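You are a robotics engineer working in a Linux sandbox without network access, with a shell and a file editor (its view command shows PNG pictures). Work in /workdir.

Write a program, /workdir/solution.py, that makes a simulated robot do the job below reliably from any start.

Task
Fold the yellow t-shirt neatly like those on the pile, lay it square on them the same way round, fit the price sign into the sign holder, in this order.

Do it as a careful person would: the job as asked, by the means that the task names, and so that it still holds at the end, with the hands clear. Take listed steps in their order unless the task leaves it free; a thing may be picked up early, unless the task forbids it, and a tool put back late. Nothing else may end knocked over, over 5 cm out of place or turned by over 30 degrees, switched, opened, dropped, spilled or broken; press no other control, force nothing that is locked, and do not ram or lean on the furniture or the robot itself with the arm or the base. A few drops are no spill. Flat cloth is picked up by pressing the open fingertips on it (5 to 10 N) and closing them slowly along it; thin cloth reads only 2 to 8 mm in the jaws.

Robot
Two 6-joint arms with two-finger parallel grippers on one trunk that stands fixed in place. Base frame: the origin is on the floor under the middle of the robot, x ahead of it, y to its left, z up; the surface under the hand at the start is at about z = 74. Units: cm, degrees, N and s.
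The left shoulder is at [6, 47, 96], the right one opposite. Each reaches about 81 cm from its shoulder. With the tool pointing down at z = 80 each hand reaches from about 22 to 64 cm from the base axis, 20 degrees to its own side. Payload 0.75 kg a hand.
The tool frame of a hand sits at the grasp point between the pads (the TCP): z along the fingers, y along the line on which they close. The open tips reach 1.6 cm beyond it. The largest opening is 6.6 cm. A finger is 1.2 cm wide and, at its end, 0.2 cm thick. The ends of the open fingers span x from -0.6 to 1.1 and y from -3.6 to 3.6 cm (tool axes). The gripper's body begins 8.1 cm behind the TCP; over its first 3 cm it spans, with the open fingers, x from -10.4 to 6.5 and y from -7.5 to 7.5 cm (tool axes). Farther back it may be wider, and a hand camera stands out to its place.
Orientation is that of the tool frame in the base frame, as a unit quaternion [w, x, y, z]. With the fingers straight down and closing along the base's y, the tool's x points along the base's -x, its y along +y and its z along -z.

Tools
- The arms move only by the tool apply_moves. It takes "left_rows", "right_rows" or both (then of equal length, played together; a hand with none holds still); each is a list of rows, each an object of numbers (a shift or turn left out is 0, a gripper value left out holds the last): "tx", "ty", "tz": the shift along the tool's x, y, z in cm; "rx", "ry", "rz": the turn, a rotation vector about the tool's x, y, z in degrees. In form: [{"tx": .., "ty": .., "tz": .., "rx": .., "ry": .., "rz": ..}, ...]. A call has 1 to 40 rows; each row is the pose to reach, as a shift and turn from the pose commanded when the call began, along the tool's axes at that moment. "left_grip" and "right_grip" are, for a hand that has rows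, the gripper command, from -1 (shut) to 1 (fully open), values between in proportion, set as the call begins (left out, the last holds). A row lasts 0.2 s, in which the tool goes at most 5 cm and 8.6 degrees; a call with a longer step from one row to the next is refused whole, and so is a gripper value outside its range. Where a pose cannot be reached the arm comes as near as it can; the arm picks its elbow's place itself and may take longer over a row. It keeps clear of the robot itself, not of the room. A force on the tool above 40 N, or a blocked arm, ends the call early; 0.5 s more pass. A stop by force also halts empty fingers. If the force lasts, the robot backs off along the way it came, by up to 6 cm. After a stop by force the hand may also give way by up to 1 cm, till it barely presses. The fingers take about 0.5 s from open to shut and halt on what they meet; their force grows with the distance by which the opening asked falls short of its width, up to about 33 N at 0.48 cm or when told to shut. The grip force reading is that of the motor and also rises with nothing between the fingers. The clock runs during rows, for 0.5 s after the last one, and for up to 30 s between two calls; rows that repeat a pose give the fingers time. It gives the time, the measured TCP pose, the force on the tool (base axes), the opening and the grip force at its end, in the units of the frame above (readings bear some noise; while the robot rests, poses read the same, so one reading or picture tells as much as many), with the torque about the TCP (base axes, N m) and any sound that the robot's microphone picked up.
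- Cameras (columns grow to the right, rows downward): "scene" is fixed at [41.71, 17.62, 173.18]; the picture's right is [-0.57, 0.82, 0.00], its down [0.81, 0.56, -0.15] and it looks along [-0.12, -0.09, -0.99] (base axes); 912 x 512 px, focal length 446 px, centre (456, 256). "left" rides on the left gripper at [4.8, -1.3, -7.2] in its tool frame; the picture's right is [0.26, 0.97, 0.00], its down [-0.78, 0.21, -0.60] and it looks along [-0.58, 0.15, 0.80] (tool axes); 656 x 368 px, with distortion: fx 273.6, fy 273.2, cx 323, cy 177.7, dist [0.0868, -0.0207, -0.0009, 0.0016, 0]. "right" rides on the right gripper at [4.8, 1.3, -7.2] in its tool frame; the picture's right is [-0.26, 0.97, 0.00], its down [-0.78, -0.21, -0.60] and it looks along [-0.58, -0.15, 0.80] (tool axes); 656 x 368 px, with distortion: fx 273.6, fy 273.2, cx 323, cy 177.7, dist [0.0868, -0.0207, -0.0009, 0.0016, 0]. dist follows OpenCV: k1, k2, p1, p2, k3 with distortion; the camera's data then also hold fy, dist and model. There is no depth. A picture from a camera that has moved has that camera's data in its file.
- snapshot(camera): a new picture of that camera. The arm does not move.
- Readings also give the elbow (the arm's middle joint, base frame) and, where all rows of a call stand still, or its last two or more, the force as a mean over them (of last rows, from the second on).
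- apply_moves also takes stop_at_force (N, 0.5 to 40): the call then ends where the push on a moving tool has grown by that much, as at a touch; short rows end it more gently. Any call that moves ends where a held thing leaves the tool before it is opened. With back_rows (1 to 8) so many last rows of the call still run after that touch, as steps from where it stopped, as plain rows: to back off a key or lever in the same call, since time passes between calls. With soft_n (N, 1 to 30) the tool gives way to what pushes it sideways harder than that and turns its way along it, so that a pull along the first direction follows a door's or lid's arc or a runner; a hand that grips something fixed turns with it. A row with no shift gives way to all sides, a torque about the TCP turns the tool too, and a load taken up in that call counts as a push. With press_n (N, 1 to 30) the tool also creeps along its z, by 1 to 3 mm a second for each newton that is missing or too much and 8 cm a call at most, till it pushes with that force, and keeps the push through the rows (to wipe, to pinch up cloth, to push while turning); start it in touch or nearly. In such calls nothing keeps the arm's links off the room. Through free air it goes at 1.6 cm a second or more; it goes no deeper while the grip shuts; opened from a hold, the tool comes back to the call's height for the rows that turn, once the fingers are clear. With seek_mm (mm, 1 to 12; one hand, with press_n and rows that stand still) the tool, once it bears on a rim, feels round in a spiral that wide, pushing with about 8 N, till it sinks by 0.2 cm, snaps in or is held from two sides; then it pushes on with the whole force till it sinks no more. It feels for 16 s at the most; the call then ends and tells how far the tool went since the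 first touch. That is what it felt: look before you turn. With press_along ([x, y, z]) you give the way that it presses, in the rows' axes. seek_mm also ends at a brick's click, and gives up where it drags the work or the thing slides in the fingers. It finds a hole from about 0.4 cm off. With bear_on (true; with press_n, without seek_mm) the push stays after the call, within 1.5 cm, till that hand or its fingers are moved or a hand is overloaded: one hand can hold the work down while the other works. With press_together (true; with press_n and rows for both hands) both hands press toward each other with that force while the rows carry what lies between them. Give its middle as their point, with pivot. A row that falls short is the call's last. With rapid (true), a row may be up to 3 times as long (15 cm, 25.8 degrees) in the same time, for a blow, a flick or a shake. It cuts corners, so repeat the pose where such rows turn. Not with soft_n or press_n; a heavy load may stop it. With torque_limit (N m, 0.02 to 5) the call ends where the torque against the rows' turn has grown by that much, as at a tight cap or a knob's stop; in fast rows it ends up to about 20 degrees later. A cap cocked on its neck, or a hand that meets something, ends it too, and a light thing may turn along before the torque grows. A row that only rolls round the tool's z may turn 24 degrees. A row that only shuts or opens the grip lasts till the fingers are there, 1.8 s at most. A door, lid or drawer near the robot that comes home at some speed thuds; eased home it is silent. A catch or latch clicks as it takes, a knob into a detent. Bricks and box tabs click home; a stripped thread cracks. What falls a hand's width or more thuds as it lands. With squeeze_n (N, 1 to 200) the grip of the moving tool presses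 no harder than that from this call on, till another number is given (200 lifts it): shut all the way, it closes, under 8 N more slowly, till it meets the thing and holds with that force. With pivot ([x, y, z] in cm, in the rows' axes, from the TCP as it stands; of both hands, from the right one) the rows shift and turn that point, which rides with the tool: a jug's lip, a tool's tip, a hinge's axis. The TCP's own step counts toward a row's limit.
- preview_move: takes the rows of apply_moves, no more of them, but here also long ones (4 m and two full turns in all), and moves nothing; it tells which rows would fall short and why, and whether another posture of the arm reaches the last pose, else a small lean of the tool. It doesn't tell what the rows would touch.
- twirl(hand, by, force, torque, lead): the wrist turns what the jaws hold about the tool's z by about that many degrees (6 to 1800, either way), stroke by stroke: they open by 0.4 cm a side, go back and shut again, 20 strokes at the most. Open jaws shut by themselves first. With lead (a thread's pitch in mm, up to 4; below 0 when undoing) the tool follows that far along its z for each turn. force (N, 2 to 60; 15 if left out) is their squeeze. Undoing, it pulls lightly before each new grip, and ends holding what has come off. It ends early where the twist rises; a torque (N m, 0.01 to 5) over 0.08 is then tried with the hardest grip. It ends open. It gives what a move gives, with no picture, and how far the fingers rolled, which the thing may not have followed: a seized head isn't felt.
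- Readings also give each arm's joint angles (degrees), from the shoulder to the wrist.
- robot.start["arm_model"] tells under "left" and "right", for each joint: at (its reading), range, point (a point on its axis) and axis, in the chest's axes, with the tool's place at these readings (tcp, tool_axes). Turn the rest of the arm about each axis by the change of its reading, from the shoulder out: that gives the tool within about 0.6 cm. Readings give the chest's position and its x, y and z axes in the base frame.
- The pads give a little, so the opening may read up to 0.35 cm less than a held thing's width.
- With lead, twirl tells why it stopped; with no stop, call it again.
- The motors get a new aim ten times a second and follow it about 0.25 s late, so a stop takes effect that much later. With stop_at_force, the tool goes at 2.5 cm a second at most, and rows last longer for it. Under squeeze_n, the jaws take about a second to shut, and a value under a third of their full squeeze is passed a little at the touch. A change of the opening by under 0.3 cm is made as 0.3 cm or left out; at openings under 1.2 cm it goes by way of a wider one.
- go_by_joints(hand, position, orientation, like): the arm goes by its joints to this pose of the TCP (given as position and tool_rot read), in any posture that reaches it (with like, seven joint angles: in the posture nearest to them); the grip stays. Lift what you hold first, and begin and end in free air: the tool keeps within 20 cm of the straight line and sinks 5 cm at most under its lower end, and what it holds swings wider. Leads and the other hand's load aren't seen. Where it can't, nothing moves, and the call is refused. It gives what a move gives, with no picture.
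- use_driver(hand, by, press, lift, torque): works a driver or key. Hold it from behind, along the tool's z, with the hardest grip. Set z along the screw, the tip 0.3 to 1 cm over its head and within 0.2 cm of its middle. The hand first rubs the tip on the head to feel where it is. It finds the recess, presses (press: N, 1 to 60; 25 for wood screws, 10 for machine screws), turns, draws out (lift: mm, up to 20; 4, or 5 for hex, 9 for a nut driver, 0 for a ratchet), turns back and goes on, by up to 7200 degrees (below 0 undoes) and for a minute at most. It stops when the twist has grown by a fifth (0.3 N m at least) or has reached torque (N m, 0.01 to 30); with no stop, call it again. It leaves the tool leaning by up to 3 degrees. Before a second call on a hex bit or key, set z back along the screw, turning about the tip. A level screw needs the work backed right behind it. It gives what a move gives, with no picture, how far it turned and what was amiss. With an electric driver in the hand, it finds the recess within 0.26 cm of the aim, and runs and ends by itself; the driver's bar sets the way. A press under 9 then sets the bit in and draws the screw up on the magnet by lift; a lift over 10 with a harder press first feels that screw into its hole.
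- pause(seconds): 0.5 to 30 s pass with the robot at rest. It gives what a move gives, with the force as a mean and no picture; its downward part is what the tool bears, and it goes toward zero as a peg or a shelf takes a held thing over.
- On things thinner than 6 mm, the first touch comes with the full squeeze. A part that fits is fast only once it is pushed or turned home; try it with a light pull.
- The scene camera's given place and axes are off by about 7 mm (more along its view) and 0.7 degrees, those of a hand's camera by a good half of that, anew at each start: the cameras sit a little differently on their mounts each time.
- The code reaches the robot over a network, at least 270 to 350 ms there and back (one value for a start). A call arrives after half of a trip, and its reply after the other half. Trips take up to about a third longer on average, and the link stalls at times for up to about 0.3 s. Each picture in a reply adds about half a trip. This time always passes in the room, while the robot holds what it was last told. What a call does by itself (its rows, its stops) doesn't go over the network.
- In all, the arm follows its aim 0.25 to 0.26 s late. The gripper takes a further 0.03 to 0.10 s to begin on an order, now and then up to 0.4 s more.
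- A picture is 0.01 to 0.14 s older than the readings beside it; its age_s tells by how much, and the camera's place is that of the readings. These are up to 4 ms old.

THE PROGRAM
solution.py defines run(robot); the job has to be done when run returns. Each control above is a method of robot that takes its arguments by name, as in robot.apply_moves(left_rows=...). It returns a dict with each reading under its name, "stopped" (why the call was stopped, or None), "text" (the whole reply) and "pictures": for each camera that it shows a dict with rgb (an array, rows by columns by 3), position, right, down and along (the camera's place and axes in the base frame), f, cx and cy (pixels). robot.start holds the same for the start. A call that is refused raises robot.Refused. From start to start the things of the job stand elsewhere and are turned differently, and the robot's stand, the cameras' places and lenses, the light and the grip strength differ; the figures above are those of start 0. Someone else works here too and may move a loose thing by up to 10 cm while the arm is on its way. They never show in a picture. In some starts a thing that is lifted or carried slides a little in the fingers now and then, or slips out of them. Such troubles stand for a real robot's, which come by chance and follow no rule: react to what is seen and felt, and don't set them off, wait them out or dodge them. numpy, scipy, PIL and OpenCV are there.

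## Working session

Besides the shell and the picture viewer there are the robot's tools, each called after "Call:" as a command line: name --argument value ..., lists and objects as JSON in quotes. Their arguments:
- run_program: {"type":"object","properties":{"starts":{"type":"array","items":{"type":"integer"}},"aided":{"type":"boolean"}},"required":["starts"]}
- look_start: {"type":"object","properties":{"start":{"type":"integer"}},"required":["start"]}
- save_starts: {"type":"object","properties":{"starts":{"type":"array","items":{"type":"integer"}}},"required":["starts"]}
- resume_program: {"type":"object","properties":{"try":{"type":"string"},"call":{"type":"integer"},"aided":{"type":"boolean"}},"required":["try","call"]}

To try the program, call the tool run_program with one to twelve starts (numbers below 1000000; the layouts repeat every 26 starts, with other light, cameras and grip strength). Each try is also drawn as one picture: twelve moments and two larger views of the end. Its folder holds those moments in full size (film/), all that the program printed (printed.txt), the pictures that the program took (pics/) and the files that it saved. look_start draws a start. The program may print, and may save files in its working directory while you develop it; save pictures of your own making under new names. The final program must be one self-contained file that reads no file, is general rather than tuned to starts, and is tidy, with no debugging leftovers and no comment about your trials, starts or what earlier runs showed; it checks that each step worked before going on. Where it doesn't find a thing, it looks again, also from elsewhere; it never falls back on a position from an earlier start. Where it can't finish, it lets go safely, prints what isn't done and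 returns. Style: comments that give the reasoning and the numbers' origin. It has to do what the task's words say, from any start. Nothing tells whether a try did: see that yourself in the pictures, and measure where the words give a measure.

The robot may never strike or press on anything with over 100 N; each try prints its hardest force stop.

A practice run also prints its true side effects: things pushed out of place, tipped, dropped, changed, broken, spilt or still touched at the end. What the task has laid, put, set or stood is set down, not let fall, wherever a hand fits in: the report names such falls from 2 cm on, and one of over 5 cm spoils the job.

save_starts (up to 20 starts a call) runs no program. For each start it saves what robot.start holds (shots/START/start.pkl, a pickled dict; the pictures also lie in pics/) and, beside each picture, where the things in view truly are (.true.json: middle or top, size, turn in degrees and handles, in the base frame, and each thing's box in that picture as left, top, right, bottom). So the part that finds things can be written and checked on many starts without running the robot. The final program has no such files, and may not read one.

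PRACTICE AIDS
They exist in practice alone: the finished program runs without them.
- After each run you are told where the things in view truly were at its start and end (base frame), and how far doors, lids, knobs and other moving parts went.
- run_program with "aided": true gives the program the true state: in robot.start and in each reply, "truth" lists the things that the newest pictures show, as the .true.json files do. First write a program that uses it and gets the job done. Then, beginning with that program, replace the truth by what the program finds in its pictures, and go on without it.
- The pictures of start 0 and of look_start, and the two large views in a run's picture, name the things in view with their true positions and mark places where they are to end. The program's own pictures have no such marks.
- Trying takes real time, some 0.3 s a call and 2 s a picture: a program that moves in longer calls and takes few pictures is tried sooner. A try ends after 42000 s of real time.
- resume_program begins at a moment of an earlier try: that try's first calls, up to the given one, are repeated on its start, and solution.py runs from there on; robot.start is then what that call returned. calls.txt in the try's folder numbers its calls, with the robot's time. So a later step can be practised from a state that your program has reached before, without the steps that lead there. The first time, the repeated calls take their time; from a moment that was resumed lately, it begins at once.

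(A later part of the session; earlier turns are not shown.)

```bash
cd /workdir && wc -l src/*.py
```

```text
    62 src/dev.py
   120 src/p1.py
   296 src/p2.py
   493 src/p3.py
   243 src/p4.py
   638 src/p5.py
   224 src/p6.py
  2076 total
```

```bash
cd /workdir && cat src/p1.py src/p2.py
```

```text
"""Fold the yellow t-shirt, lay it on the pile, then fit the price sign into its holder.

Units are cm, degrees and N, in the base frame. A "heading" is an angle about the vertical,
0 being straight ahead.
"""
import copy
from typing import NamedTuple

import cv2
import numpy as np
from scipy import ndimage
from scipy.optimize import least_squares, minimize
from scipy.spatial.transform import Rotation as Rot

TABLE = 74.0
HANDS = ("left", "right")
SHOULDER = {"left": np.array([6.0, 47.0, 96.0]), "right": np.array([6.0, -47.0, 96.0])}
UP = np.array([0.0, 0.0, 1.0])
TIP = 1.6                       # the fingertips' reach beyond the TCP
HELD = 0.08                     # cloth in the jaws reads 0.12 cm or more, empty jaws 0.05 at most

# Sizes of the things, as measured on them.
PILE_LONG, PILE_WIDE, PILE_TOP = 22.9, 18.9, 78.2
STACK_TOP = 81.5                # with the folded shirt on it
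SIGN_WIDE, SIGN_THICK, SIGN_HIGH = 5.0, 1.2, 5.0
HOLDER_LONG, HOLDER_WIDE, HOLDER_TOP = 8.0, 4.15, 76.0
SLOT_FLOOR = 74.6
MAY_STAY = (3.6, 22.0)          # a pile moved and turned by less is safely within 5 cm and 30 degrees

# The shirt is doubled across first, on the pile. Both long folds then come from one move: it hangs
# from its right crease and is laid on the pile again with a turn of direction at the left crease.
HALF = 22.2                     # from the hem to the pinches that leave the hem level with the shoulders
NECK = 21.8                     # from the cross fold to the neck then
SEAM = 14.1                     # from the middle to the pinches at the side seams, 1.8 cm inside them
SLEEVE = 22.3                   # from the middle to the pinches at the sleeves' ends
SPREAD_FROM = (-1.0, -2.5)      # the hands' line, about the hem: it lands that much ahead and to the left
CREASE = 8.1                    # from the middle to the long folds, which bulge by 1 cm more
NEAR_PINCH, FAR_PINCH = 2.2, 19.8   # from the cross fold to the left and the right hand's pinch
TRAIL = 25.5                    # the doubled shirt is laid over this way, so that it trails flat
DOUBLED = (-11.0, CREASE - 4.7)  # its fold's middle on the pile: both pinches have the pile under them
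LAID = 8.7                      # from the pile's middle to these pinches, when the shirt is level with its ends


class Trouble(Exception):
    """A step did not work; the message says what was seen or felt."""


class Slip(Trouble):
    """The shirt has left the fingers."""


# ---------------------------------------------------------------- geometry

def vec(*values):
    return np.array(values, float)


def at(point, z):
    """The point moved to height z."""
    return vec(point[0], point[1], z)


def unit(v):
    return v / np.linalg.norm(v)


def way(heading):
    angle = np.radians(heading)
    return np.stack([np.cos(angle), np.sin(angle), 0 * angle], -1)


def heading_of(v):
    return np.degrees(np.arctan2(v[..., 1], v[..., 0]))


def wrap(angle):
    return (angle + 180) % 360 - 180


def nearest_turn(angle, target, period=180):
    """The angle, plus whole periods, that is nearest to the target."""
    return angle + period * round((target - angle) / period)


def ramp(x, zero, one):
    return np.clip((x - zero) / (one - zero), 0, 1)


def combinations(*ranges):
    return np.stack(np.meshgrid(*ranges, indexing="ij"), -1).reshape(-1, len(ranges)).astype(float)


class Place:
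    """A point on the table with a heading: the frame in which a flat thing is described."""

    def __init__(self, origin, heading):
        self.origin, self.heading = at(origin, 0), float(heading)
        self.ahead, self.left = way(heading), way(heading + 90)

    def __call__(self, ahead, left=0.0, z=0.0):
        return self.origin + self.ahead * ahead + self.left * left + UP * z

    def to_base(self, points):
        return self.origin + points @ np.array([self.ahead, self.left, UP])

    def to_own(self, points):
        return (points - self.origin) @ np.array([self.ahead, self.left, UP]).T

    def gap(self, other):
        """How far another place is from this one, and by how much it is turned."""
        return np.linalg.norm(other.origin - self.origin), abs(wrap(other.heading - self.heading))

    def near(self, other, cm, degrees):
        return bool(np.all(np.array(self.gap(other)) <= (cm, degrees)))

    def outside(self, points, long, wide):
        """How far points lie outside a rectangle about the origin; negative within it."""
        own = np.abs(self.to_own(points))
        return np.maximum(own[..., 0] - long / 2, own[..., 1] - wide / 2)


# ---------------------------------------------------------------- arms

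UPPER_ARM, FOREARM, HAND = 30.59, 30.0, 20.0      # from the robot's arm model


def aim(heading, tilt=0.0):
    """The tool pointing down, then tipped toward the heading; its jaws close level, across it."""
    z = way(heading) * np.sin(np.radians(tilt)) - UP * np.cos(np.radians(tilt))
    y = way(heading + 90)
    return Rot.from_matrix(np.stack([np.cross(y, z), y, z], 1))


def bearing(hand, point):
    return heading_of(point - SHOULDER[hand])


def distance(hand, points):
    return np.linalg.norm((points - SHOULDER[hand])[..., :2], axis=-1)


def reach(z, tilt=None):
    """How far from its shoulder a hand gets at height z, with that tilt or else with the best.

    The shoulder's stop leaves the elbow 30.23 out and at z = 100.65 at the lowest.
    """
    if tilt is None:
        return 30.23 + np.sqrt(np.maximum((FOREARM + HAND) ** 2 - (z - 100.65) ** 2, 0))
    t = np.radians(tilt)
    return 30.23 + HAND * np.sin(t) + np.sqrt(np.maximum(FOREARM ** 2 - (z + HAND * np.cos(t) - 100.65) ** 2, 0))


def forearm(hand, point, turn):
    """For a pose of the tool: the reach to spare (cm) and the direction of the forearm."""
    wrist = point - HAND * turn.apply(UP) - SHOULDER[hand]
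    out, span = np.hypot(*wrist[:2]), np.linalg.norm(wrist)
    rise = np.arctan2(wrist[2], out)
    straight = UPPER_ARM + FOREARM
    spare = straight - span if rise > np.radians(8.75) else FOREARM - np.hypot(out - 30.23, wrist[2] - 4.65)
    span = min(span, straight - 0.01)
    rise += np.arccos((UPPER_ARM ** 2 + span ** 2 - FOREARM ** 2) / (2 * UPPER_ARM * span))
    return spare, unit(wrist - UPPER_ARM * (unit(at(wrist, 0)) * np.cos(rise) + UP * np.sin(rise)))


def posture(hand, point, turn):
    """The reach to spare (cm) and the bend of the wrist (degrees, below 0 if bent upward)."""
    spare, direction = forearm(hand, point, turn)
    along = turn.apply(UP)
    bend = np.degrees(np.arccos(np.clip(direction @ along, -1, 1)))
    return spare, np.copysign(bend, np.cross(direction, along) @ way(bearing(hand, point) + 90))


def swung(pose, pivot, axis, angle):
    turn = Rot.from_rotvec(axis * angle, degrees=True)
    return pivot + turn.apply(pose[0] - pivot), turn * pose[1]


def rolled(hand, pose, angle):
    """The pose after a turn of the forearm about its length."""
    return swung(pose, pose[0] - HAND * pose[1].apply(UP), forearm(hand, *pose)[1], angle)


def true_pose(hand, read, errors):
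    """Where a tool is that is read at a pose, given the errors (waist, forearm, x, y) of its arm."""
    point, turn = swung(rolled(hand, read, errors[1]), SHOULDER[hand], UP, errors[0])
    return point + at(errors[2:], 0), turn


def read_pose(hand, true, errors):
    return rolled(hand, swung((true[0] - at(errors[2:], 0), true[1]), SHOULDER[hand], UP, -errors[0]), -errors[1])


def leaned(hand, point, turn, spare=1.2, wish=0.0):
    """The pose, with the tool tipped away from the shoulder enough to reach the point, and on
    to the lean wished for, as long as the wrist stays bent: a straight one may roll the forearm over."""
    axis = way(bearing(hand, point) - 90)
    for lean in np.arange(0, 125, 1.5):
        option = Rot.from_rotvec(axis * lean, degrees=True) * turn
        room, bend = posture(hand, point, option)
        if bend < 15 or (bend < 114 and room >= spare and lean >= wish):     # the wrist's stop is at 126
            break
    return point, option


def radial(hand, point, tilt=0.0, twist=0.0):
    """The easiest pose at a point: the tool in the arm's own plane, twisted about its length."""
    return leaned(hand, point, aim(bearing(hand, point) + twist), wish=tilt)


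def carrying(hand, point, tilt=0.0, twist=0.0):
    """A pose for carrying cloth, aimed higher by the sag of the arm: 2 cm when it is stretched."""
    out = distance(hand, point)
    point = point + UP * 2 * ramp(out, 50, 78)
    point = point - way(bearing(hand, point)) * max(out - reach(point[2]) + 1, 0)
    return radial(hand, point, tilt, np.clip(twist, -160, 160))


def touching(point, heading, tilt):
    """The pose in which both fingertips rest on a surface at that point."""
    turn = aim(heading, tilt)
    return point - TIP * turn.apply(UP) + UP * 0.5 * np.sin(np.radians(tilt)), turn


def level(hand, point, heading, least=0.0):
    """Heading and tilt for fingertips resting at a point, as near as can be to the heading wished
    for or its opposite. Beyond 50 degrees of tilt the hand's camera would touch the surface."""
    outward, options = bearing(hand, point), []
    for heading in np.linspace(nearest_turn(heading, outward), outward, 9):
        for tilt in np.arange(least, 48, 2.5):
            spare, bend = posture(hand, *touching(point, heading, tilt))
            if spare >= 1 and abs(bend) > 12:
                return heading, tilt
            options.append((spare, heading, tilt))
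    return max(options)[1:]


def between(hand, a, b, share):
    """A pose on the way from a to b. Lean and twist are blended as seen from the arm's plane,
    for a nearly straight wrist that has to lean sideways makes the forearm roll over."""
    def parts(point, turn):
        own = Rot.from_euler("z", -bearing(hand, point), degrees=True) * turn * aim(0).inv()
        x, y, z = own.apply(UP)
        lean = vec(-y, x, 0) * np.arccos(np.clip(z, -1, 1)) / max(np.hypot(x, y), 1e-9)
        return lean + UP * (Rot.from_rotvec(lean).inv() * own).as_rotvec()[2]

    point = a[0] + (b[0] - a[0]) * share
    mixed = parts(*a) * (1 - share) + parts(*b) * share
    return point, (Rot.from_euler("z", bearing(hand, point), degrees=True) * Rot.from_rotvec(at(mixed, 0))
                   * Rot.from_rotvec(UP * mixed[2]) * aim(0))


class Arms:
    """Moves the hands through poses (point, rotation) given in the base frame."""

    def __init__(self, robot):
        self.robot, self.reply = robot, robot.start
        self.errors = {hand: np.zeros(4) for hand in HANDS}
        self.aimed = {hand: self.pose(hand) for hand in HANDS}

    def reading(self, hand):
        w, x, y, z = self.reply[hand + "_tool_rot"]
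        return np.array(self.reply[hand + "_position"], float), Rot.from_quat([x, y, z, w])

    def pose(self, hand):
        return true_pose(hand, self.reading(hand), self.errors[hand])

    def told(self, hand, pose):
        return read_pose(hand, pose, self.errors[hand])

    def set_errors(self, hand, errors):
        self.aimed[hand] = true_pose(hand, self.told(hand, self.aimed[hand]), errors)
        self.errors[hand] = errors

    def tip(self, hand):
        point, turn = self.pose(hand)
        return point + TIP * turn.apply(UP)

    def lag(self, hand):
        """Where the hand is, less where it is told to be: the soft joints trail and sag."""
        return self.pose(hand)[0] - self.aimed[hand][0]

    def opening(self, hand):
        return self.reply[hand + "_opening"]

    def play(self, rows, jaws=None, **options):
        """One row for each pose, jaws being openings in cm. True if all rows ran to their end."""
        for first in range(0, len(next(iter(rows.values()))), 40):
            call = {hand + "_grip": float(np.clip(width / 3.3 - 1, -1, 1)) for hand, width in (jaws or {}).items()}
            for hand, poses in rows.items():
                origin, axes = self.told(hand, self.aimed[hand])
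                steps = [[*axes.inv().apply(point - origin), *(axes.inv() * turn).as_rotvec(degrees=True)]
                         for point, turn in (self.told(hand, pose) for pose in poses[first:first + 40])]
                call[hand + "_rows"] = [dict(zip(("tx", "ty", "tz", "rx", "ry", "rz"), np.round(step, 3).tolist()))
                                        for step in steps]
            self.reply = self.robot.apply_moves(**call, **options)
            cut = bool(self.reply["stopped"]) or "out of reach" in self.reply["text"]
            for hand, poses in rows.items():
                self.aimed[hand] = poses[first:first + 40][-1]
            self.note(rows)  #DEV
            for hand in rows:
                if cut or "press_n" in options or "soft_n" in options:
                    self.aimed[hand] = self.pose(hand)
            if cut:
                return False
        return True

    def cut_up(self, routes, step, keep_in_reach):
        rows = {hand: [] for hand in routes}
        last = dict(self.aimed)
        for goals in zip(*routes.values()):
            goals = dict(zip(routes, goals))
            # A row may turn by 8.6 degrees at most.
            count = max(max(np.linalg.norm(point - last[hand][0]) / step,
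                            np.degrees((last[hand][1].inv() * turn).magnitude()) / 7.5)
                        for hand, (point, turn) in goals.items())
            count = max(1, int(np.ceil(count - 1e-6)))
            for hand, goal in goals.items():
                for i in range(1, count):
                    pose = between(hand, last[hand], goal, i / count)
                    short = keep_in_reach and posture(hand, *pose)[0] < 0.8
                    rows[hand].append(leaned(hand, *pose, spare=0.8) if short else pose)
                rows[hand].append(goal)
            last.update(goals)
        return rows

    def move(self, routes, jaws=None, step=4.5, hold=0, stops=0, **options):
        """Take each hand along its list of poses, in rows of that step, then hold for some rows.

        A call ends at a row that falls short, so the rest is sent again. After a stop that is
        done only so many times, at half the speed, and not if a hand has lost what it held.
        """
        routes = self.cut_up(routes, step, True)
        for attempt in range(5):
            rows = self.cut_up(routes, step, False)
            if self.play({hand: poses + poses[-1:] * hold for hand, poses in rows.items()}, jaws, **options):
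                return True
            misses = sum(np.linalg.norm([point - self.pose(hand)[0] for point, _ in poses], axis=1)
                         for hand, poses in routes.items())
            rest = misses.argmin() + 2
            if self.reply["stopped"]:
                stops, step = stops - 1 if all(self.opening(hand) > HELD for hand in routes) else -1, step / 2
            if stops < 0 or rest >= len(misses):
                break
            routes = {hand: poses[rest:] for hand, poses in routes.items()}
            for hand, poses in routes.items():
                if attempt and f"{hand} hand out of reach" in self.reply["text"] and poses[0][0][2] > 87:
                    self.jump(hand, poses[0])
        return False

    def go(self, hand, *poses, jaws=None, **options):
        return self.move({hand: poses}, None if jaws is None else {hand: jaws}, **options)

    def settle(self, hand, pose, tries=3, **options):
        """Go to a pose, then aim past it by as much as the hand trails."""
        self.go(hand, pose, **options)
        for _ in range(tries):
            miss = pose[0] - self.pose(hand)[0]
            if np.linalg.norm(miss) < 0.15:
                break
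            self.go(hand, (self.aimed[hand][0] + 0.8 * miss, pose[1]), hold=1)

    def creep(self, hand, pose, heights, **options):
        """Pass these heights over a pose in a straight line, making up at each for what the hand has
        missed: the joints' friction takes it 1 cm aside as it begins to rise or sink. False if stopped."""
        return all(self.go(hand, (self.aimed[hand][0] + 0.9 * (pose[0] + UP * height - self.pose(hand)[0]), pose[1]),
                           step=1, hold=1, **options) for height in heights)

    def touch_down(self, poses, jaws):
        """Bring the open fingertips from above to where they just touch, at these poses."""
        self.move({hand: [leaned(hand, point + UP * height, turn, 0.6) for height in (7, 2.4)]
                   for hand, (point, turn) in poses.items()}, jaws)
        self.move({hand: [(point - at(self.lag(hand), -0.3), turn)] for hand, (point, turn) in poses.items()}, step=0.8)

    def lift(self, hands, height, **options):
        return self.move({hand: [leaned(hand, self.aimed[hand][0] + UP * height, self.aimed[hand][1])] for hand in hands}, **options)

    def set_jaws(self, jaws, **options):
        return self.play({hand: [self.aimed[hand]] for hand in jaws}, jaws, **options)

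    def pressing(self, hand, force):
        """The options for a call that presses straight down."""
        return {"press_n": force, "press_along": self.aimed[hand][1].inv().apply(-UP).tolist()}

    def press(self, hand, force):
        """Press straight down, till the hand sinks no more."""
        for _ in range(3):
            before = self.pose(hand)[0][2]
            self.play({hand: [self.aimed[hand]] * 5}, **self.pressing(hand, force))
            if before - self.pose(hand)[0][2] < 0.9:
                return

    def jump(self, hand, pose):
        """Go by the joints, elbow up and forearm unrolled; this also frees a locked, straight arm."""
        point, turn = self.told(hand, pose)
        x, y, z, w = turn.as_quat().tolist()
        waist = bearing(hand, pose[0]) * (1 if hand == "right" else -1)
        try:
            self.reply = self.robot.go_by_joints(hand=hand, position=point.tolist(), orientation=[w, x, y, z],
                                                 like=[float(waist), 0, 0, 90, 0, float(posture(hand, *pose)[1]), 0])
        except self.robot.Refused:
            self.play(self.cut_up(self.cut_up({hand: [pose]}, 4.5, True), 4.5, False))
            return
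        self.aimed[hand] = self.pose(hand) if self.reply["stopped"] else pose
        self.note([hand])  #DEV

    def park(self, hands=HANDS):
        """Lift the hands and swing them out to the sides, out of the scene camera's view."""
        lifts = {hand: [leaned(hand, at(self.aimed[hand][0], max(self.aimed[hand][0][2], 96)), self.aimed[hand][1])]
                 for hand in hands if self.pose(hand)[0][2] < 95}
        if lifts:
            self.move(lifts)
        for hand in hands:
            pose = radial(hand, SHOULDER[hand] + way(30 if hand == "left" else -30) * 30 + UP * 14)
            if np.linalg.norm(self.pose(hand)[0] - pose[0]) > 5:
                self.jump(hand, pose)
```

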